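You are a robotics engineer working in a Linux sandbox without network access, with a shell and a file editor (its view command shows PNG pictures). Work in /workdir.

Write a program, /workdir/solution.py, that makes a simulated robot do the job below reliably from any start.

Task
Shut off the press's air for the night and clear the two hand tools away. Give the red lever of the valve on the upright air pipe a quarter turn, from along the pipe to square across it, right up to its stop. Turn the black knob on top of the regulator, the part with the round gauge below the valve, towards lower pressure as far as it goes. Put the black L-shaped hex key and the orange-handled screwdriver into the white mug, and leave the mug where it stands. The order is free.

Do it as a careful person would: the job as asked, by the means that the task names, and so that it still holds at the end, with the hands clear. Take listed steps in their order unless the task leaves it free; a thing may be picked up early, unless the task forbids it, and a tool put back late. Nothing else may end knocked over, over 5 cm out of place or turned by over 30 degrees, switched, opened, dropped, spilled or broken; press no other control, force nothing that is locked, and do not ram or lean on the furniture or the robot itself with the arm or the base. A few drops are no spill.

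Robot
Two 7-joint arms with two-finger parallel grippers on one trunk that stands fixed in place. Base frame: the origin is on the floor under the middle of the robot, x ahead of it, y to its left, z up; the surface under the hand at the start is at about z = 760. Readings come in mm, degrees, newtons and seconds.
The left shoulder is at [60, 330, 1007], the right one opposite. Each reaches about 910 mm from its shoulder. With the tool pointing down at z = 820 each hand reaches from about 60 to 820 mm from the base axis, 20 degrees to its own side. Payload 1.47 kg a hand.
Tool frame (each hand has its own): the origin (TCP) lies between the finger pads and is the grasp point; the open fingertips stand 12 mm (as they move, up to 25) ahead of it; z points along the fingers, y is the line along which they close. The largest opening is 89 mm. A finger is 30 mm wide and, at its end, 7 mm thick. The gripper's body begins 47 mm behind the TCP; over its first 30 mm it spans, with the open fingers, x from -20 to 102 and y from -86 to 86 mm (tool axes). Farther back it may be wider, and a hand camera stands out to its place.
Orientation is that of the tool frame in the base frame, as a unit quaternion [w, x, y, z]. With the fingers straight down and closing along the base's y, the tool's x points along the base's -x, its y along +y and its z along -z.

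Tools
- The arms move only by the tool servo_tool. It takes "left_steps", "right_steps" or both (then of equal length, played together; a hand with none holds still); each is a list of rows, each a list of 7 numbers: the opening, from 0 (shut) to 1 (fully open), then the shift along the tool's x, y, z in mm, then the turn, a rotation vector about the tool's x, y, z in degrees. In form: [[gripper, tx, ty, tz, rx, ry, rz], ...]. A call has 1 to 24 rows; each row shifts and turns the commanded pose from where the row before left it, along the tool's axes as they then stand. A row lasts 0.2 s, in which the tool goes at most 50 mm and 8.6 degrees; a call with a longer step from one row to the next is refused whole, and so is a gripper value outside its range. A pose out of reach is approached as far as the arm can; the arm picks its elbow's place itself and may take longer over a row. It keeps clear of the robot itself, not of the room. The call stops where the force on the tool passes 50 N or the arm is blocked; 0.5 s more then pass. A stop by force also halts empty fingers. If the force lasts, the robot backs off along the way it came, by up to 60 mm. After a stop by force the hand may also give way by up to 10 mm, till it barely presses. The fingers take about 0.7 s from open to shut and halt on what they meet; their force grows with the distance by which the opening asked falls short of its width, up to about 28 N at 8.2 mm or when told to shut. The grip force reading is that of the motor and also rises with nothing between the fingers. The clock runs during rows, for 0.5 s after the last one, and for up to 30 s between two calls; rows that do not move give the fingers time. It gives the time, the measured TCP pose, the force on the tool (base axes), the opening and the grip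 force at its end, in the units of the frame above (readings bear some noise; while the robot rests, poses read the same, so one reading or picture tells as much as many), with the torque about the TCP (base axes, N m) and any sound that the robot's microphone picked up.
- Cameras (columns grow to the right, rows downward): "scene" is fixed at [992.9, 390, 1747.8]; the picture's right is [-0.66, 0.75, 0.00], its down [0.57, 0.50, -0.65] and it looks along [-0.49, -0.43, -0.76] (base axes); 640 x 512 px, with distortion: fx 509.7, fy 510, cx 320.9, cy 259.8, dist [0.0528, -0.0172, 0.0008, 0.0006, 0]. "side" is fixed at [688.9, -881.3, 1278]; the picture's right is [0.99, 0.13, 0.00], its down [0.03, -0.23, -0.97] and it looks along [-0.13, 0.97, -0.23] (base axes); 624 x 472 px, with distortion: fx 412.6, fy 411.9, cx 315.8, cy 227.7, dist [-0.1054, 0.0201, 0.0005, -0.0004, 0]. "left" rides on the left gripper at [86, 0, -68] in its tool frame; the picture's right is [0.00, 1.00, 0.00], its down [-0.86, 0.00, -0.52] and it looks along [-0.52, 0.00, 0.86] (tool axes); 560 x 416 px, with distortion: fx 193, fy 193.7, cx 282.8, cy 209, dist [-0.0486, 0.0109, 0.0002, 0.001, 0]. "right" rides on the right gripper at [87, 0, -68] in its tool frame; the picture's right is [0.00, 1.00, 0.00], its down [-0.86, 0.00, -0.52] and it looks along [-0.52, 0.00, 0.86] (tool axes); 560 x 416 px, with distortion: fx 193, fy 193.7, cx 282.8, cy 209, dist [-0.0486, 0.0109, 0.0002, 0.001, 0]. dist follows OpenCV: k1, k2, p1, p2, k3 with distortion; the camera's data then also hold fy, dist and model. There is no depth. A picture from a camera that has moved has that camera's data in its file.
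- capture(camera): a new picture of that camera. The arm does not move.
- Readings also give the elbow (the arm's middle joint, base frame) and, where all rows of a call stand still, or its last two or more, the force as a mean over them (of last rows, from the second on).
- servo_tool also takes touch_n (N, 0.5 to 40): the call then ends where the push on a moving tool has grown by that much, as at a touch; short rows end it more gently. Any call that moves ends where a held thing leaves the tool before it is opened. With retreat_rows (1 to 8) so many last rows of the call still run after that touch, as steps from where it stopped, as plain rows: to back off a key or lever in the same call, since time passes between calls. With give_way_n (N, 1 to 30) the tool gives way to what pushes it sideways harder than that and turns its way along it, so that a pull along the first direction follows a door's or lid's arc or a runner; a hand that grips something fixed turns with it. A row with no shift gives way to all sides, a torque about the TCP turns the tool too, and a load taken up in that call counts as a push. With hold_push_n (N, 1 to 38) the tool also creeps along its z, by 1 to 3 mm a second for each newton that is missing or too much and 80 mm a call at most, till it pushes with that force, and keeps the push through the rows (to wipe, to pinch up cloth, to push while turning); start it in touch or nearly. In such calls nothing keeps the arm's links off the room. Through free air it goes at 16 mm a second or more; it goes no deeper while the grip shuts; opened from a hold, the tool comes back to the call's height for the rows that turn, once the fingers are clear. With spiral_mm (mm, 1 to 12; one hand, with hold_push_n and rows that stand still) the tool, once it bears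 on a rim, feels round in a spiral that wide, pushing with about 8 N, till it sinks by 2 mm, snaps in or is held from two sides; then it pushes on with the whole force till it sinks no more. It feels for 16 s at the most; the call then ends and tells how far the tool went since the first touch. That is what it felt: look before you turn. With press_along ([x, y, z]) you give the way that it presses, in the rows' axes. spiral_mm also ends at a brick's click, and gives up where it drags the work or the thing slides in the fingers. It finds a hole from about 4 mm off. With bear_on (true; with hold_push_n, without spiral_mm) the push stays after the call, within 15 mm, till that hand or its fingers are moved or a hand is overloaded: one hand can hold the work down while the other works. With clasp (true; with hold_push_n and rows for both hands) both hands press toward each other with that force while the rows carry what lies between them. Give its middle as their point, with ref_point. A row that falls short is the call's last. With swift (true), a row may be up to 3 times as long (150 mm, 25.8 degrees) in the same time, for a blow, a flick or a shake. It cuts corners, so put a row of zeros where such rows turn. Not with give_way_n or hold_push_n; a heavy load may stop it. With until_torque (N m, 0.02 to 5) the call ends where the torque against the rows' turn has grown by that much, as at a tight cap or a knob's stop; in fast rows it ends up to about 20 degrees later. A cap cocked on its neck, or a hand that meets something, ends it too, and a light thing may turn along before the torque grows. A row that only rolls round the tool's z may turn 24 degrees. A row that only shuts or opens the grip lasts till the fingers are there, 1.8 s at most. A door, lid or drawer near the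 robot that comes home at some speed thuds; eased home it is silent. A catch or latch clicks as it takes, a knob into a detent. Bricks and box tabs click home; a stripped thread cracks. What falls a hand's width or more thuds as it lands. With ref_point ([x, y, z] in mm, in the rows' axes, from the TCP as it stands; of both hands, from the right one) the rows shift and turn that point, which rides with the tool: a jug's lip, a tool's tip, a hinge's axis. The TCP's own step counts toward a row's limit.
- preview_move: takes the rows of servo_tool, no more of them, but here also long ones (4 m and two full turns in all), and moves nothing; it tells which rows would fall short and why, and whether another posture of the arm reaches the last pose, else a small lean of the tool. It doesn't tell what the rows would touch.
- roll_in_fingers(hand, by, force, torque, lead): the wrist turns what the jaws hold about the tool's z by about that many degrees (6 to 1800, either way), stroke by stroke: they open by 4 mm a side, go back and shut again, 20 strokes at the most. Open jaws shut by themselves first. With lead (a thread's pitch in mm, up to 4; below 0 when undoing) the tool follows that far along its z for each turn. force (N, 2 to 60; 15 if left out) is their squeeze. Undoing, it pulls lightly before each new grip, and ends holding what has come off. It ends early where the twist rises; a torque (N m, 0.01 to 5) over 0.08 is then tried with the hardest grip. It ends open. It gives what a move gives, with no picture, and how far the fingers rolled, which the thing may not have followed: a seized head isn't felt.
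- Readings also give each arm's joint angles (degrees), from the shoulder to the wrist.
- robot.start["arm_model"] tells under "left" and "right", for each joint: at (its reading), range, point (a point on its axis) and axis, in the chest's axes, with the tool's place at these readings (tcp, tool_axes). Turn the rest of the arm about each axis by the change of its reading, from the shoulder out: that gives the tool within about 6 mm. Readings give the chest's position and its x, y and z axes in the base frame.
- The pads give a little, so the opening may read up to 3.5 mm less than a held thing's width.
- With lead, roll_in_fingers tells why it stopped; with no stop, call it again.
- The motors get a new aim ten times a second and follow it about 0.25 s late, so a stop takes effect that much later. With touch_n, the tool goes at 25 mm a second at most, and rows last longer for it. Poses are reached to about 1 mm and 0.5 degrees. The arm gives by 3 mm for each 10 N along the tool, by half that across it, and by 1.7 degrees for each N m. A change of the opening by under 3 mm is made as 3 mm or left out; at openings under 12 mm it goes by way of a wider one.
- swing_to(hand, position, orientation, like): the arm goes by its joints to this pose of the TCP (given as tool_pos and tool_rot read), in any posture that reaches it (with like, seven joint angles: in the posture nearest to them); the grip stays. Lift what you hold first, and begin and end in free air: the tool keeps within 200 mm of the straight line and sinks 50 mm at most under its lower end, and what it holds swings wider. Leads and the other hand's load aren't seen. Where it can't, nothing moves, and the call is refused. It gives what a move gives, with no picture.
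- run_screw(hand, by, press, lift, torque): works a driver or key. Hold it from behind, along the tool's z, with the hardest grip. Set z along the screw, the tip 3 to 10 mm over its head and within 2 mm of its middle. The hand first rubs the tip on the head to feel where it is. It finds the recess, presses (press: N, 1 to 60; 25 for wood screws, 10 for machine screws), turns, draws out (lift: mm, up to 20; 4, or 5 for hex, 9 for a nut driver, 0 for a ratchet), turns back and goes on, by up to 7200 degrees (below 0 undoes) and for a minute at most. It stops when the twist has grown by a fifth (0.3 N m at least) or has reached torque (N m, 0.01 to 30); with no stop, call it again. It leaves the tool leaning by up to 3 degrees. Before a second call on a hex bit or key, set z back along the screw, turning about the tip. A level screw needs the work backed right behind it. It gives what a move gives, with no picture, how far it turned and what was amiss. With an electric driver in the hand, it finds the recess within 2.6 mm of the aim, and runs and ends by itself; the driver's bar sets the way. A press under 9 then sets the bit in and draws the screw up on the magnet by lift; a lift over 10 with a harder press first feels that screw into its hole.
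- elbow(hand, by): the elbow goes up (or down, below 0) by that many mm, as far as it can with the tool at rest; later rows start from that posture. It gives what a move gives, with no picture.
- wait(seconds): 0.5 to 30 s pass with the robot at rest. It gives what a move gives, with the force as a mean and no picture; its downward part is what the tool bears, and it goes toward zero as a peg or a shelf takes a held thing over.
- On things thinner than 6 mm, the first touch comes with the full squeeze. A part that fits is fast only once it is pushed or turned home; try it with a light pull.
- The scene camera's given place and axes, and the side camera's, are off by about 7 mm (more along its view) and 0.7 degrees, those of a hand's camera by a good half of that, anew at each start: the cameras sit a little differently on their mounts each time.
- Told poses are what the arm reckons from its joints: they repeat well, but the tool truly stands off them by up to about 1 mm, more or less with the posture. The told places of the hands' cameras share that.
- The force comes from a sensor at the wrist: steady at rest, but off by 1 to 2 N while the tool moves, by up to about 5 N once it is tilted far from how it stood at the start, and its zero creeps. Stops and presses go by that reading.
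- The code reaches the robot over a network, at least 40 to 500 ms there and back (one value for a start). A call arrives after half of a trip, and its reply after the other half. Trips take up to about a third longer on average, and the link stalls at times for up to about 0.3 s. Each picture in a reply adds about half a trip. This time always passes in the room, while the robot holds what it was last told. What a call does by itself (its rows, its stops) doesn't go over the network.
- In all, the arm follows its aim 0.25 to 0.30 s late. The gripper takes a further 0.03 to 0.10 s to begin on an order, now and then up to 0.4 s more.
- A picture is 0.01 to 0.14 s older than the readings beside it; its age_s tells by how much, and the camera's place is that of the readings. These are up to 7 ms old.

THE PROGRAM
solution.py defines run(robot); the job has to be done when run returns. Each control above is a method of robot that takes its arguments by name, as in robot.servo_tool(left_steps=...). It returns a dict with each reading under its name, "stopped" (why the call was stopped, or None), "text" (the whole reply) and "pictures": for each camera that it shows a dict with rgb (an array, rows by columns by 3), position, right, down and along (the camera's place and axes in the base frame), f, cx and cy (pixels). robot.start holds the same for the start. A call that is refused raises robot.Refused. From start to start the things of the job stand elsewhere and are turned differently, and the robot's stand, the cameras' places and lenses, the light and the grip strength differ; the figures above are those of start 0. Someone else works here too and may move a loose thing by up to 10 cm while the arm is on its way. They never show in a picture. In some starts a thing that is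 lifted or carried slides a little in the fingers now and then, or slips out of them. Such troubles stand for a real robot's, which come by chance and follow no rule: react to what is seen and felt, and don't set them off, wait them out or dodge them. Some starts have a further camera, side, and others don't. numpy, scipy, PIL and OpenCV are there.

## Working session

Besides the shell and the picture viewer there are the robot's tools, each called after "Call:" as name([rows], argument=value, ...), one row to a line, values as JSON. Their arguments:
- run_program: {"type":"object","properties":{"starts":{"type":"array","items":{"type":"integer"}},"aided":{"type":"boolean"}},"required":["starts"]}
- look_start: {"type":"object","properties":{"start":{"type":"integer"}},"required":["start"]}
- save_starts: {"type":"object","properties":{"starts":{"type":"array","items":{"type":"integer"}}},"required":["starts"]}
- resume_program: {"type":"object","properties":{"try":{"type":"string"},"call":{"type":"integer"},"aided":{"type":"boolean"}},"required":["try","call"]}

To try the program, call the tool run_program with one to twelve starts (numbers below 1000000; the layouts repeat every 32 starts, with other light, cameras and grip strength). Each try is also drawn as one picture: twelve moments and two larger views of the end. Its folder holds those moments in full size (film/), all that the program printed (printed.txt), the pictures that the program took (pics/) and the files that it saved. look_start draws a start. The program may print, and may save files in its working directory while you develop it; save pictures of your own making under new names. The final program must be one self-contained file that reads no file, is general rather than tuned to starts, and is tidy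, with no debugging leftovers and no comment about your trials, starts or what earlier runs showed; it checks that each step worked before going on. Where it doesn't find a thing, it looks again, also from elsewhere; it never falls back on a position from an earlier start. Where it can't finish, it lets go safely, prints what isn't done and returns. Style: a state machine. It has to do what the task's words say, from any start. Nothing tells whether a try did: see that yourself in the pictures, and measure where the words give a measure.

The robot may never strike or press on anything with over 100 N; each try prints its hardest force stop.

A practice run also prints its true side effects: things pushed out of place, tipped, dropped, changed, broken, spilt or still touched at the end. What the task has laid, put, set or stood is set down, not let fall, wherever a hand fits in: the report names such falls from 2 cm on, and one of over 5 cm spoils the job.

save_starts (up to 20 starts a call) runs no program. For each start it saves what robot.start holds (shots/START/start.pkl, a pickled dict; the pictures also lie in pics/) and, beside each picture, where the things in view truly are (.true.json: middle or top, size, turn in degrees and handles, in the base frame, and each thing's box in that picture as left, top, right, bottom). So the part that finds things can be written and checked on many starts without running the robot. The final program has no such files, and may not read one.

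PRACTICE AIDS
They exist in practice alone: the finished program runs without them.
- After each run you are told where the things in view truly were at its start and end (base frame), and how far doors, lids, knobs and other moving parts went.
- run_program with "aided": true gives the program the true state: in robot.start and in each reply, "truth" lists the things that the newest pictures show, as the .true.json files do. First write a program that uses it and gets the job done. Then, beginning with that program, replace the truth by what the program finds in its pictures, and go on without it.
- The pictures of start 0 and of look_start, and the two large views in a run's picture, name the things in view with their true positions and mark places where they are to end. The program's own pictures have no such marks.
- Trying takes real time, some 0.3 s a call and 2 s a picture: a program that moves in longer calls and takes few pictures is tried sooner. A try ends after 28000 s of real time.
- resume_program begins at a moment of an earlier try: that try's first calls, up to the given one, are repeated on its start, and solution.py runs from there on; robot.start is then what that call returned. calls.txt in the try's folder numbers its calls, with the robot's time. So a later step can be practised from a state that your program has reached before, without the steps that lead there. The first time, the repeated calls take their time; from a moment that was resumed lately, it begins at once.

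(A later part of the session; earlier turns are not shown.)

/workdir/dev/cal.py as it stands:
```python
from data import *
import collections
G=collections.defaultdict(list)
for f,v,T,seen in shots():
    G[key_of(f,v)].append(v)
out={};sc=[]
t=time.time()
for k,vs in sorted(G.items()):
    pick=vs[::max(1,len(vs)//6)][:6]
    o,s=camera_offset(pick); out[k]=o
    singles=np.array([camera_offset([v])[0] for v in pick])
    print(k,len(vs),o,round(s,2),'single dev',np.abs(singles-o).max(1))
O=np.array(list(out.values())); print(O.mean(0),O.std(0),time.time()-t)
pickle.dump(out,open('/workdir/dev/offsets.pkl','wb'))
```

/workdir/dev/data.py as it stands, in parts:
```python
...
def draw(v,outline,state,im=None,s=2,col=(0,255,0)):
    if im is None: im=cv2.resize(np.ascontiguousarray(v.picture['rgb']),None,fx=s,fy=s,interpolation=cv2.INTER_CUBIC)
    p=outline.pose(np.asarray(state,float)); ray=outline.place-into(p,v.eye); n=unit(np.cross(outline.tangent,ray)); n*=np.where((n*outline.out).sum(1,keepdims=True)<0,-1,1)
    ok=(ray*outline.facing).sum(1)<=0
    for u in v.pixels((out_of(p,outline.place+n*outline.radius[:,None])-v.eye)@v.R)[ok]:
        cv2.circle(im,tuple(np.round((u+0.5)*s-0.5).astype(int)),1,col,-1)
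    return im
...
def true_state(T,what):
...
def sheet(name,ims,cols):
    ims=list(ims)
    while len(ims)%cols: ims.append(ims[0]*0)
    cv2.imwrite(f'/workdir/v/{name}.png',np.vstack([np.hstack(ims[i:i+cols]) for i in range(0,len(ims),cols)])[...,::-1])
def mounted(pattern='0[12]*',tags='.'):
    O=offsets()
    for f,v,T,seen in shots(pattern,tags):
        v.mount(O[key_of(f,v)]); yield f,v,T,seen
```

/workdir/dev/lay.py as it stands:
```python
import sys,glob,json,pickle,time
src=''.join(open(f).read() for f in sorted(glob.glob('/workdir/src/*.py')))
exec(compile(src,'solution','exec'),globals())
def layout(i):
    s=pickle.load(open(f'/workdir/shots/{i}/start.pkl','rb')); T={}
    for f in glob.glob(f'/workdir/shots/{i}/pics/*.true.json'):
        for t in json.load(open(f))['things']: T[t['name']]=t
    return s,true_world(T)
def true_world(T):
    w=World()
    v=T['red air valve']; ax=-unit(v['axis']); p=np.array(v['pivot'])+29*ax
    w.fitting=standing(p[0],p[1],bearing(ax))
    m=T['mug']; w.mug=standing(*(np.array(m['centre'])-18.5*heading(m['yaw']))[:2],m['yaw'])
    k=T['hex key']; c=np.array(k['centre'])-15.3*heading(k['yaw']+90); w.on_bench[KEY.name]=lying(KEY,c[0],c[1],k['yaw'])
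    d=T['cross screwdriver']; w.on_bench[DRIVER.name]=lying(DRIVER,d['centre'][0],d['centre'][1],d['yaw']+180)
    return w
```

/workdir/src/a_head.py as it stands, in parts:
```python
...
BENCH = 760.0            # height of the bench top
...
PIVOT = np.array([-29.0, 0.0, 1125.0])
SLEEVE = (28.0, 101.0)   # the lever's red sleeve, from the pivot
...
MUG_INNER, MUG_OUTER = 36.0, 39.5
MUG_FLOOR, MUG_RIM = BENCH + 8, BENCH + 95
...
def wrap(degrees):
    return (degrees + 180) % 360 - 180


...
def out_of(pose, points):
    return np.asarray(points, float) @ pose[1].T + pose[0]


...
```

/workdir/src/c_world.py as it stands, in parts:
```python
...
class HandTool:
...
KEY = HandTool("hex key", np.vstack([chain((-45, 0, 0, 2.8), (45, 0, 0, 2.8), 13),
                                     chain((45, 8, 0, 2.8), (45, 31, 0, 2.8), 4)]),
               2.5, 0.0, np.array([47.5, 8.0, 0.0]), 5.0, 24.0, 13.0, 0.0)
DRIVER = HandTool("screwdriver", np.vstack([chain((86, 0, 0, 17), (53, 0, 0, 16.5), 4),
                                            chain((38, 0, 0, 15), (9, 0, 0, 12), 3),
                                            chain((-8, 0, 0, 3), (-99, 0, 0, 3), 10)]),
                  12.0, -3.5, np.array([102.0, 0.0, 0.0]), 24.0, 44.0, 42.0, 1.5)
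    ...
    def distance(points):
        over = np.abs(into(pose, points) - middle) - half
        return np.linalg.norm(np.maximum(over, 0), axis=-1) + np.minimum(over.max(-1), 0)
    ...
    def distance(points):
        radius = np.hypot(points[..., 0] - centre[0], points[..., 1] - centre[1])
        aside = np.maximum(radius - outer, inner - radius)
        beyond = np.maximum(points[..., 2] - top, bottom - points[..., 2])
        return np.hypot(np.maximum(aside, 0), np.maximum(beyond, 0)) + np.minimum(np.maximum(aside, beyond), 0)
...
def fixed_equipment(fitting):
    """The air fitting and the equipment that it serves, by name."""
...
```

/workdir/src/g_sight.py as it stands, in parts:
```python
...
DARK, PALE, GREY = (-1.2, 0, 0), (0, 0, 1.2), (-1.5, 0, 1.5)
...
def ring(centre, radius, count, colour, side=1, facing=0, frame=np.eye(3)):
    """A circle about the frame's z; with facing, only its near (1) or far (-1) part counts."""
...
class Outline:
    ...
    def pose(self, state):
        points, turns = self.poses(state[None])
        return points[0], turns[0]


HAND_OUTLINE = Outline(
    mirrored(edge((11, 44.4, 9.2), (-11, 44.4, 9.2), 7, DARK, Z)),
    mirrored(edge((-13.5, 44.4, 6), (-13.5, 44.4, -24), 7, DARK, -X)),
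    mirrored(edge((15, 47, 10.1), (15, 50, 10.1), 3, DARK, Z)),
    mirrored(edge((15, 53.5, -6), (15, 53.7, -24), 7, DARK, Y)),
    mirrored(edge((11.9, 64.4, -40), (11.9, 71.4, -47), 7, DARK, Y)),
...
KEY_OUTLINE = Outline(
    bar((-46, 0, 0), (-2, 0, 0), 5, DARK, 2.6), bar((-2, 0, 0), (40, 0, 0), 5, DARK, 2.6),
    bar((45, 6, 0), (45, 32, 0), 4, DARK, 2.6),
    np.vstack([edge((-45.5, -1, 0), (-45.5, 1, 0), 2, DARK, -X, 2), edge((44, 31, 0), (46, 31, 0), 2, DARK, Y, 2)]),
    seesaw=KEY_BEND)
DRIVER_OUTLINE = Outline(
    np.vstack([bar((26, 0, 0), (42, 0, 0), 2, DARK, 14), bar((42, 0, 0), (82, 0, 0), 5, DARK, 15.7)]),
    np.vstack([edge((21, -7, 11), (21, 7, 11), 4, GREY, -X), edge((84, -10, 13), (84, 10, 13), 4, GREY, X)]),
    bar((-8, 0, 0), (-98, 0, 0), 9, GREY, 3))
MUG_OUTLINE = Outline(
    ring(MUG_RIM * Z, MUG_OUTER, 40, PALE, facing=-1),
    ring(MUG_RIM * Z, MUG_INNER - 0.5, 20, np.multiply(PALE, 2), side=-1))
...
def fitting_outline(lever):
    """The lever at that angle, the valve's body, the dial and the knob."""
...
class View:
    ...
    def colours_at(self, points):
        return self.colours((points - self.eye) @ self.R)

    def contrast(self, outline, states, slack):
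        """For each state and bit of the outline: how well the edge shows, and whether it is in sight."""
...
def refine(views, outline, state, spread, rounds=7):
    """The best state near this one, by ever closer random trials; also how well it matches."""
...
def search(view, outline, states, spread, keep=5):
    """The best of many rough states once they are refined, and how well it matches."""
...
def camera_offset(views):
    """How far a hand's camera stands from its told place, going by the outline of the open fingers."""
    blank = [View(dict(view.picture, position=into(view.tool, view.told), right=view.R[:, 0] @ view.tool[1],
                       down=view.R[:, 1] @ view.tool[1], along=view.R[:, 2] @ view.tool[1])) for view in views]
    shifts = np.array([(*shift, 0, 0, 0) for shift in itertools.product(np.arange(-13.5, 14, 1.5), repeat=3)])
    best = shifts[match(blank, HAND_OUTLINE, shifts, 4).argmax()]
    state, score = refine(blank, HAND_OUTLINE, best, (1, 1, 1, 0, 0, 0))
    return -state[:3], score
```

View /workdir/v/m1.png

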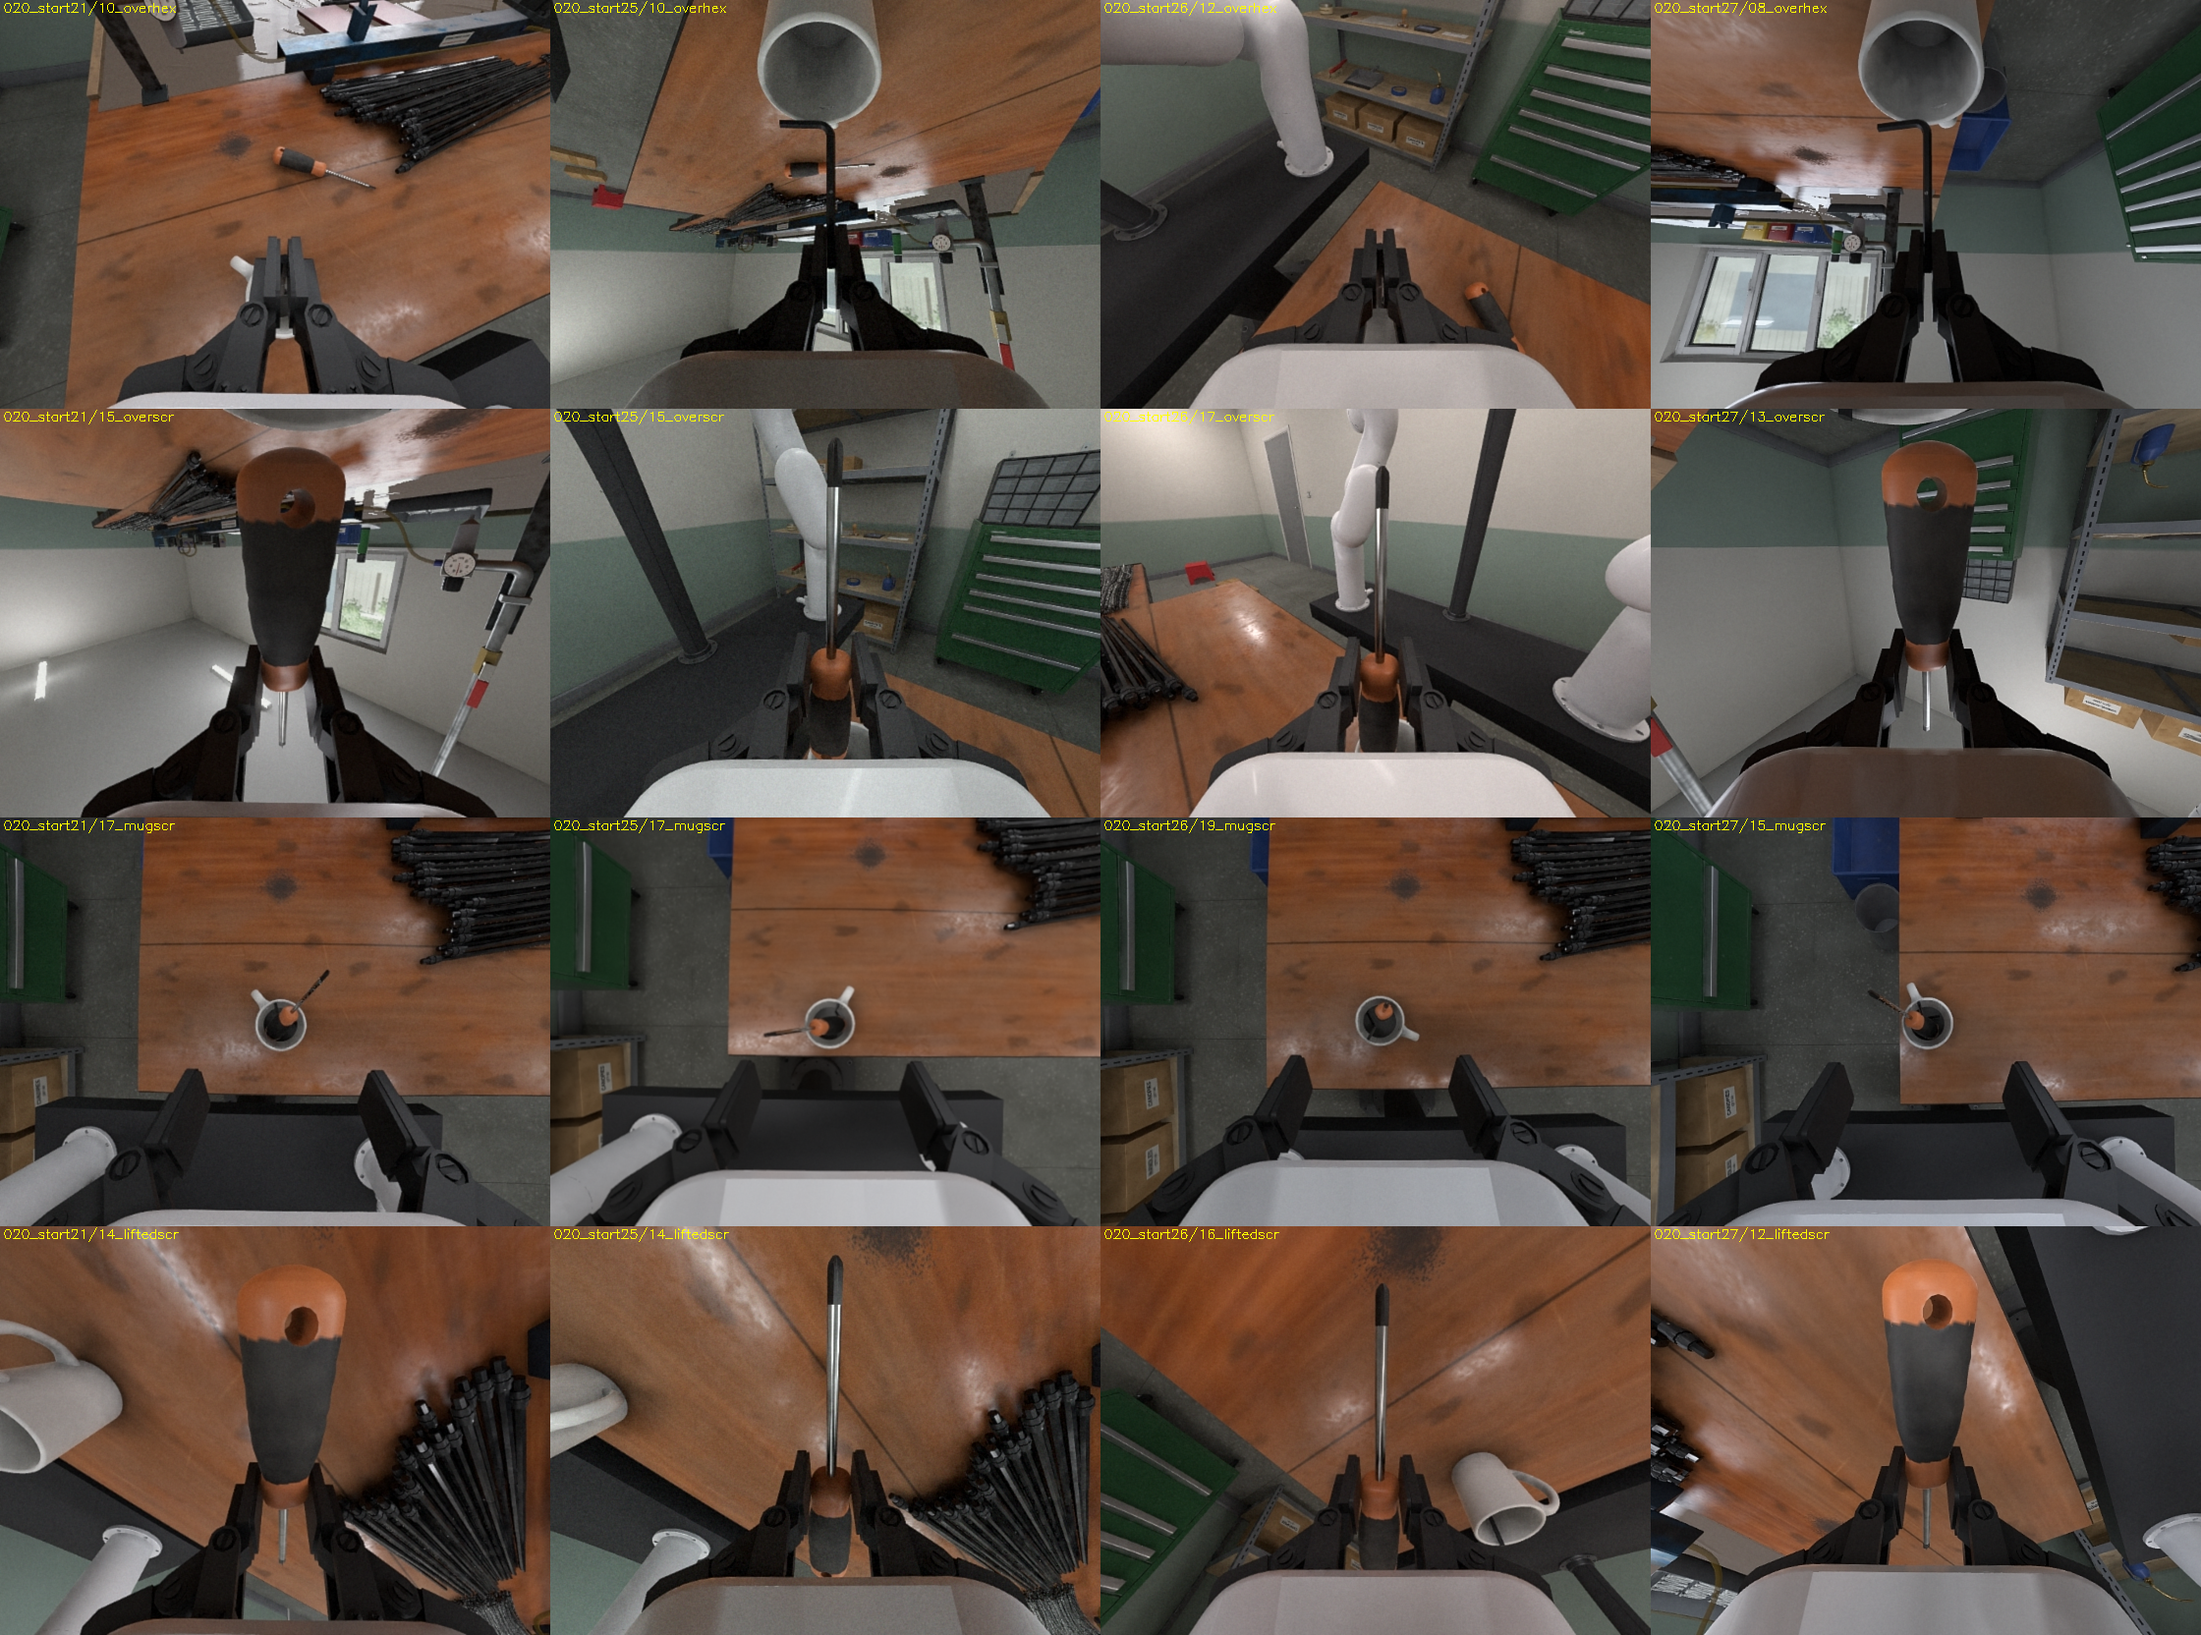

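```bash
cd /workdir && export OMP_NUM_THREADS=1 && python3 - <<'E'
s=open('/workdir/src/g_sight.py').read()
s=s.replace("state, score = refine(blank, HAND_OUTLINE, best, (1, 1, 1, 0, 0, 0))","state, score = refine(blank, HAND_OUTLINE, best, (2, 2, 2, 0, 0, 0))")
s=s.replace("ring(MUG_RIM * Z, MUG_OUTER, 40, PALE, facing=-1)","ring(MUG_RIM * Z, MUG_OUTER + 0.5, 40, PALE, facing=-1)")
open('/workdir/src/g_sight.py','w').write(s)
E
cat > src/h_find.py <<'E'


# ---------------------------------------------------------------- finding things

def states_at(points, *turns):
    """States for every point with every combination of the yaws, pitches and rolls."""
    angles = np.array(list(itertools.product(*turns)), float)
    return np.hstack([np.repeat(points, len(angles), axis=0), np.tile(angles, (len(points), 1))])


def bench_grid(fitting, step):
    """A table of points on the bench top, and which of them are free for things to lie on."""
    x, y = np.mgrid[-660:120:step, -620:170:step]
    points = out_of(fitting, np.stack([x, y, np.full(x.shape, BENCH)], -1))
    taken = [distance(points + 20 * Z) < -4 for name, distance in fixed_equipment(fitting) if name in ("rods", "stand")]
    return points, ~np.any(taken, axis=0) & ((x < -85) | (y > -300))


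def dark_spots(view, fitting, height, width, count):
    """The points at that height over the bench where a dark bar of that width is likeliest to lie."""
    step = width / 3 if width < 10 else width / 6
    points, free = bench_grid(fitting, step)
    colours, shown = view.colours_at(points + height * Z)
    red = ndimage.gaussian_filter(colours[..., 0], 0.2 * width / step)
    depth = (ndimage.grey_closing(red, int(1.3 * width / step) * 2 + 1) - red) * (free & shown)
    crests = (depth >= ndimage.maximum_filter(depth, (3, 1))) | (depth >= ndimage.maximum_filter(depth, (1, 3)))
    order = np.argsort(-(depth * crests), axis=None)[:count]
    return points.reshape(-1, 3)[order[(depth * crests).ravel()[order] > 0.12]] + height * Z


def find_key(view, fitting):
    states = states_at(dark_spots(view, fitting, KEY.height, 6, 1500), range(0, 360, 9), [0], (0, 180))
    return search(view, KEY_OUTLINE, states, (3, 3, 0, 4, 3, 0))


def find_driver(view, fitting):
    states = states_at(dark_spots(view, fitting, DRIVER.height, 30, 500), range(0, 360, 6), [DRIVER.droop], [0])
    states[:, :2] -= 55 * np.column_stack([np.cos(np.radians(states[:, 3])), np.sin(np.radians(states[:, 3]))])
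    return search(view, DRIVER_OUTLINE, states, (4, 4, 0, 3, 0, 0))


def find_mug(view, fitting):
    points, free = bench_grid(fitting, 5)
    return search(view, MUG_OUTLINE, states_at(points[free] - BENCH * Z, [0], [0], [0]), (3, 3, 0, 0, 0, 0))


def find_fitting(view):
    """Try every distance and yaw towards each red patch of the picture."""
    yaws, pitches = np.meshgrid(np.arange(-90, 110, 0.25), np.arange(-35, 50, 0.25))
    rays = np.stack([np.cos(np.radians(yaws)), np.sin(np.radians(yaws)), -np.tan(np.radians(pitches))], -1)
    colours, shown = view.colours_at(view.eye + 500 * rays)
    redness = (colours[..., 0] - colours[..., 1:].max(-1) - np.abs(colours[..., 1] - colours[..., 2])) * shown
    patches, count = ndimage.label(redness > 0.45)
    places = []
    for patch in range(1, count + 1):
        ray = rays[patches == patch]
        along = np.arange(120, 1100, 8.0)[:, None] * ray.mean(0) + view.eye
        if len(ray) > 12:
            places += list(along[np.abs(along[:, 2] - PIVOT[2] - np.mean(SLEEVE)) < 30] * (1, 1, 0))
    states = states_at(np.reshape(places, (-1, 3)), range(-70, 91, 5), [0], [0])
    states[:, :2] -= PIVOT[0] * np.column_stack([np.cos(np.radians(states[:, 3])), np.sin(np.radians(states[:, 3]))])
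    return search(view, fitting_outline(0), states, (5, 5, 0, 4, 0, 0))
E
cd dev && python3 cal.py | tail -1 && cat > ev.py <<'E'
from data import *
what,pattern,tags=sys.argv[1:4]
F={'key':find_key,'driver':find_driver,'mug':find_mug}
OUT={'key':KEY_OUTLINE,'driver':DRIVER_OUTLINE,'mug':MUG_OUTLINE,'fit':fitting_outline(0)}
rows=[];t=time.time()
for f,v,T,seen in mounted(pattern,tags):
    w=true_world(T); ts=true_state(T,what)
    st,sc=find_fitting(v) if what=='fit' else F[what](v,w.fitting)
    vis=v.contrast(OUT[what],ts[None],2)[1].mean()*(2 if what=='mug' else 1)
    name={'key':'hex key','driver':'cross screwdriver','mug':'mug','fit':'red air valve'}[what]
    gone=what in('key','driver') and T[name]['tilt']>40 and T[name]['foot_top_z'][1]>820
    e=np.full(6,999.) if st is None else np.r_[(st-ts)[:3],wrap((st-ts)[3:])]
    if what=='mug': e[3]=0
    rows.append((f,sc,vis,gone,e,st,ts,name in seen,np.linalg.norm(v.eye-OUT[what].pose(ts)[0]-(0,0,850 if what=='mug' else 1050 if what=='fit' else 0))))
pickle.dump(rows,open(f'/tmp/ev_{what}.pkl','wb'))
print(len(rows),'pictures',(time.time()-t)/len(rows),'s each')
ok=lambda r:np.abs(r[4][:2]).max()<12 and abs(r[4][3])<12 and abs(r[4][5])<12 and not r[3]
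good=[r for r in rows if ok(r)]; bad=[r for r in rows if not ok(r)]
print('good',len(good),'score pct',np.percentile([r[1] for r in good],[0,2,10,50,90]))
E=np.array([r[4] for r in good]); print('err mean',E.mean(0),'std',E.std(0),'max',np.abs(E).max(0))
print('lowest good'); [print(' ',r[0],round(r[1],2),'vis',round(r[2],2),r[4],round(r[8])) for r in sorted(good,key=lambda r:r[1])[:6]]
print('worst good'); [print(' ',r[0],round(r[1],2),'vis',round(r[2],2),r[4],round(r[8])) for r in sorted(good,key=lambda r:-np.abs(r[4][:4]).max())[:6]]
print('highest bad'); [print(' ',r[0],round(r[1],2),'vis',round(r[2],2),r[3],r[7],r[4],round(r[8])) for r in sorted(bad,key=lambda r:-r[1])[:10]]
print('visible but missed'); [print(' ',r[0],round(r[1],2),'vis',round(r[2],2),r[7],r[4],round(r[8])) for r in [r for r in bad if r[2]>0.9 and not r[3]][:15]]
E
(python3 ev.py key '0(18|20)*' . > /dev/null 2>&1; python3 ev.py key '020*' . > /tmp/k.txt 2>&1) & python3 ev.py driver '020*' . ; wait; cat /tmp/k.txt
```

```text
[ 0.8  -0.17 -2.01] [3.22 2.58 4.9 ] 50.5942759513855
95 pictures 0.29920172691345215 s each
good 58 score pct [0.34 0.37 0.43 0.5  0.62]
err mean [-2.14 -1.13  0.   -0.27  0.    0.  ] std [2.39 3.77 0.   0.71 0.   0.  ] max [5.96 7.41 0.   2.22 0.   0.  ]
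lowest good
  020_start18/02_survey 0.34 vis 0.62 [-3.72 -4.9   0.    0.77  0.    0.  ] 433
  020_start28/15_pickscr 0.36 vis 1.0 [-1.31 -3.36  0.   -0.91  0.    0.  ] 195
  020_start28/08_prop0 0.38 vis 1.0 [-1.81 -6.5   0.    0.67  0.    0.  ] 224
  020_start21/02_survey 0.42 vis 0.9 [ 2.22  2.04  0.   -0.5   0.    0.  ] 371
  020_start28/03_survey 0.42 vis 0.78 [-1.34 -4.43  0.   -0.66  0.    0.  ] 456
  020_start21/08_pickhex 0.43 vis 0.9 [2.1  4.06 0.   1.18 0.   0.  ] 202
worst good
  020_start28/06_fetch0scr 0.48 vis 1.0 [-1.61 -7.41  0.   -0.57  0.    0.  ] 201
  020_start10/06_pickhex 0.46 vis 1.0 [-3.47  7.1   0.   -0.38  0.    0.  ] 201
  020_start28/07_fetchscr1 0.5 vis 1.0 [-1.12 -6.57  0.   -0.64  0.    0.  ] 248
  020_start28/08_prop0 0.38 vis 1.0 [-1.81 -6.5   0.    0.67  0.    0.  ] 224
  020_start27/10_mughex 0.63 vis 1.0 [-5.2  -6.2   0.   -0.44  0.    0.  ] 492
  020_start10/03_survey 0.47 vis 1.0 [-1.23  6.02  0.   -0.18  0.    0.  ] 400
highest bad
  020_start27/15_mugscr 0.4 vis 1.0 True True [344.55  48.31   0.   -54.42   0.     0.  ] 379
  020_start27/05_prop1 0.4 vis 0.78 False True [ 329.35 -144.14    0.    -46.13    0.      0.  ] 216
  020_start10/15_mugscr 0.39 vis 1.0 True True [248.83 343.98   0.   170.8    0.     0.  ] 381
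  020_start26/19_mugscr 0.38 vis 1.0 True True [371.61 253.08   0.   -40.77   0.     0.  ] 390
  020_start28/05_fetchhex1 0.34 vis 0.78 False True [228.22 408.45   0.   103.81   0.     0.  ] 367
  020_start21/05_fetchhex1 0.32 vis 0.55 False True [282.2  457.81   0.   -48.47   0.     0.  ] 416
  020_start25/07_prop1 0.32 vis 0.72 False True [ 138.55 -178.17    0.   -154.36    0.      0.  ] 222
  020_start28/01_survey 0.31 vis 1.0 False True [291.3  197.46   0.   173.89   0.     0.  ] 400
  020_start27/03_survey 0.31 vis 0.0 False True [526.13 417.28   0.   -55.42   0.     0.  ] 518
  020_start26/09_prop1 0.31 vis 1.0 False True [ 111.46 -381.87    0.    -87.19    0.      0.  ] 195
visible but missed
  020_start18/16_pickscr 0.26 vis 1.0 True [-79.77 267.43   0.     7.93   0.     0.  ] 187
  020_start2/09_prop1 0.24 vis 1.0 True [203.38 243.79   0.   -93.77   0.     0.  ] 169
  020_start2/10_prop0 0.24 vis 1.0 True [190.99 243.08   0.   -99.14   0.     0.  ] 166
  020_start2/11_prop1 0.25 vis 1.0 True [-12.33 305.88   0.   167.89   0.     0.  ] 187
  020_start2/12_prop0 0.24 vis 1.0 True [192.28 244.23   0.   -99.59   0.     0.  ] 166
  020_start21/13_pickscr 0.17 vis 1.0 True [130.87 -92.37   0.   -58.05   0.     0.  ] 181
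  020_start26/08_prop0 0.25 vis 1.0 True [  41.77 -514.39    0.    -88.25    0.      0.  ] 179
  020_start26/09_prop1 0.31 vis 1.0 True [ 111.46 -381.87    0.    -87.19    0.      0.  ] 195
  020_start26/15_pickscr 0.25 vis 1.0 True [-178.27  191.61    0.   -139.5     0.      0.  ] 192
  020_start28/01_survey 0.31 vis 1.0 True [291.3  197.46   0.   173.89   0.     0.  ] 400
  020_start28/09_prop1 0.29 vis 1.0 True [-208.28 -101.43    0.    -76.35    0.      0.  ] 206
  020_start28/10_pickhex 0.19 vis 1.0 True [190.19 185.97   0.   176.09   0.     0.  ] 210
95 pictures 0.5722357574262117 s each
good 61 score pct [0.33 0.38 0.47 0.57 0.7 ]
err mean [ 0.3  -0.02  0.   -0.13 -0.59  0.  ] std [1.51 1.7  0.   1.02 5.49 0.  ] max [ 4.88  4.13  0.    3.22 14.84  0.  ]
lowest good
  020_start25/08_pickhex 0.33 vis 1.0 [-1.65 -1.26  0.    0.06 -7.62  0.  ] 196
  020_start27/02_survey 0.37 vis 0.75 [-1.32  0.63  0.   -0.26  0.21  0.  ] 436
  020_start26/09_prop1 0.42 vis 1.0 [ 1.31  1.3   0.    0.44 -9.69  0.  ] 186
  020_start21/07_prop1 0.42 vis 1.0 [  2.81  -0.9    0.     0.22 -14.84   0.  ] 172
  020_start18/02_survey 0.44 vis 1.0 [ 2.12 -0.41  0.   -0.08  0.99  0.  ] 392
  020_start18/08_pickhex 0.44 vis 1.0 [ -0.79   0.86   0.     0.23 -10.93   0.  ] 196
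worst good
  020_start26/10_pickhex 0.51 vis 1.0 [  4.88   3.67   0.    -2.45 -12.31   0.  ] 219
  020_start2/13_prop1 0.47 vis 1.0 [  1.12  -4.13   0.    -0.1  -11.2    0.  ] 178
  020_start25/07_prop1 0.55 vis 1.0 [ -3.59   2.99   0.     0.76 -12.58   0.  ] 199
  020_start18/01_survey 0.52 vis 1.0 [ 1.82  0.99  0.   -3.22  4.66  0.  ] 504
  020_start21/08_pickhex 0.54 vis 1.0 [ 1.5  -3.13  0.   -1.75 -5.85  0.  ] 210
  020_start2/10_prop0 0.52 vis 1.0 [ 1.07 -3.06  0.   -0.36  5.94  0.  ] 173
highest bad
  020_start27/04_prop0 0.74 vis 1.0 False True [-193.89 -246.56    0.    -82.78    2.74    0.  ] 188
  020_start28/09_prop1 0.48 vis 1.0 False True [-257.11  170.13    0.   -168.78   -4.99    0.  ] 206
  020_start10/04_prop0 0.48 vis 1.0 False True [301.37 -15.65   0.   -91.71   2.84   0.  ] 186
  020_start27/05_prop1 0.47 vis 1.0 False True [  22.01  -28.96    0.     -1.73  -14.26 -180.  ] 192
  020_start21/13_pickscr 0.47 vis 0.56 True True [-151.16  -72.92    0.   -109.37  -77.64    0.  ] 254
  020_start18/20_mugscr 0.47 vis 1.0 True True [ 372.3  -487.53    0.    -38.97  -62.73 -180.  ] 353
  020_start18/07_prop1 0.42 vis 1.0 False True [-225.74  308.84    0.    176.93   -4.05 -180.  ] 200
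  020_start18/16_pickscr 0.42 vis 1.0 True True [ -23.2  -100.11    0.    -78.18  -69.33    0.  ] 277
  020_start26/14_mughex 0.41 vis 1.0 True True [ 257.03 -483.65    0.    122.07  -75.4  -180.  ] 314
  020_start2/19_pickscr 0.41 vis 0.0 True True [ 295.47 -438.32    0.    154.32  -71.18    0.  ] 414
visible but missed
  020_start10/04_prop0 0.48 vis 1.0 True [301.37 -15.65   0.   -91.71   2.84   0.  ] 186
  020_start10/05_prop1 0.36 vis 1.0 True [-139.75  135.72    0.    165.76   -8.44 -180.  ] 189
  020_start18/07_prop1 0.42 vis 1.0 True [-225.74  308.84    0.    176.93   -4.05 -180.  ] 200
  020_start27/04_prop0 0.74 vis 1.0 True [-193.89 -246.56    0.    -82.78    2.74    0.  ] 188
  020_start27/05_prop1 0.47 vis 1.0 True [  22.01  -28.96    0.     -1.73  -14.26 -180.  ] 192
  020_start28/09_prop1 0.48 vis 1.0 True [-257.11  170.13    0.   -168.78   -4.99    0.  ] 206
```

```bash
cd /workdir/dev && export OMP_NUM_THREADS=1 && cat > show.py <<'E'
from data import *
what=sys.argv[1]; names=sys.argv[2:]
OUT={'key':KEY_OUTLINE,'driver':DRIVER_OUTLINE,'mug':MUG_OUTLINE,'fit':fitting_outline(0)}
rows={r[0]:r for r in pickle.load(open(f'/tmp/ev_{what}.pkl','rb'))}
ims=[]
for n in names:
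    d,t=n.split('/')
    for f,v,T,seen in mounted(d,t):
        r=rows[f]; im=(255*(v.picture['rgb']/255.)**0.7).astype(np.uint8)
        if r[5] is not None: draw(v,OUT[what],r[5],im,1,(0,255,0))
        cv2.putText(im,f'{f} {r[1]:.2f}',(3,12),0,0.45,(255,255,0)); ims.append(im)
sheet('h',ims,3)
E
python3 show.py key 020_start27/04 020_start28/09 020_start10/04 020_start27/05 020_start18/07 020_start10/05; cp ../v/h.png ../v/h1.png; python3 show.py driver 020_start27/15 020_start27/05 020_start18/16 020_start28/01 020_start21/13 020_start26/15
```

```text
(no output)
```

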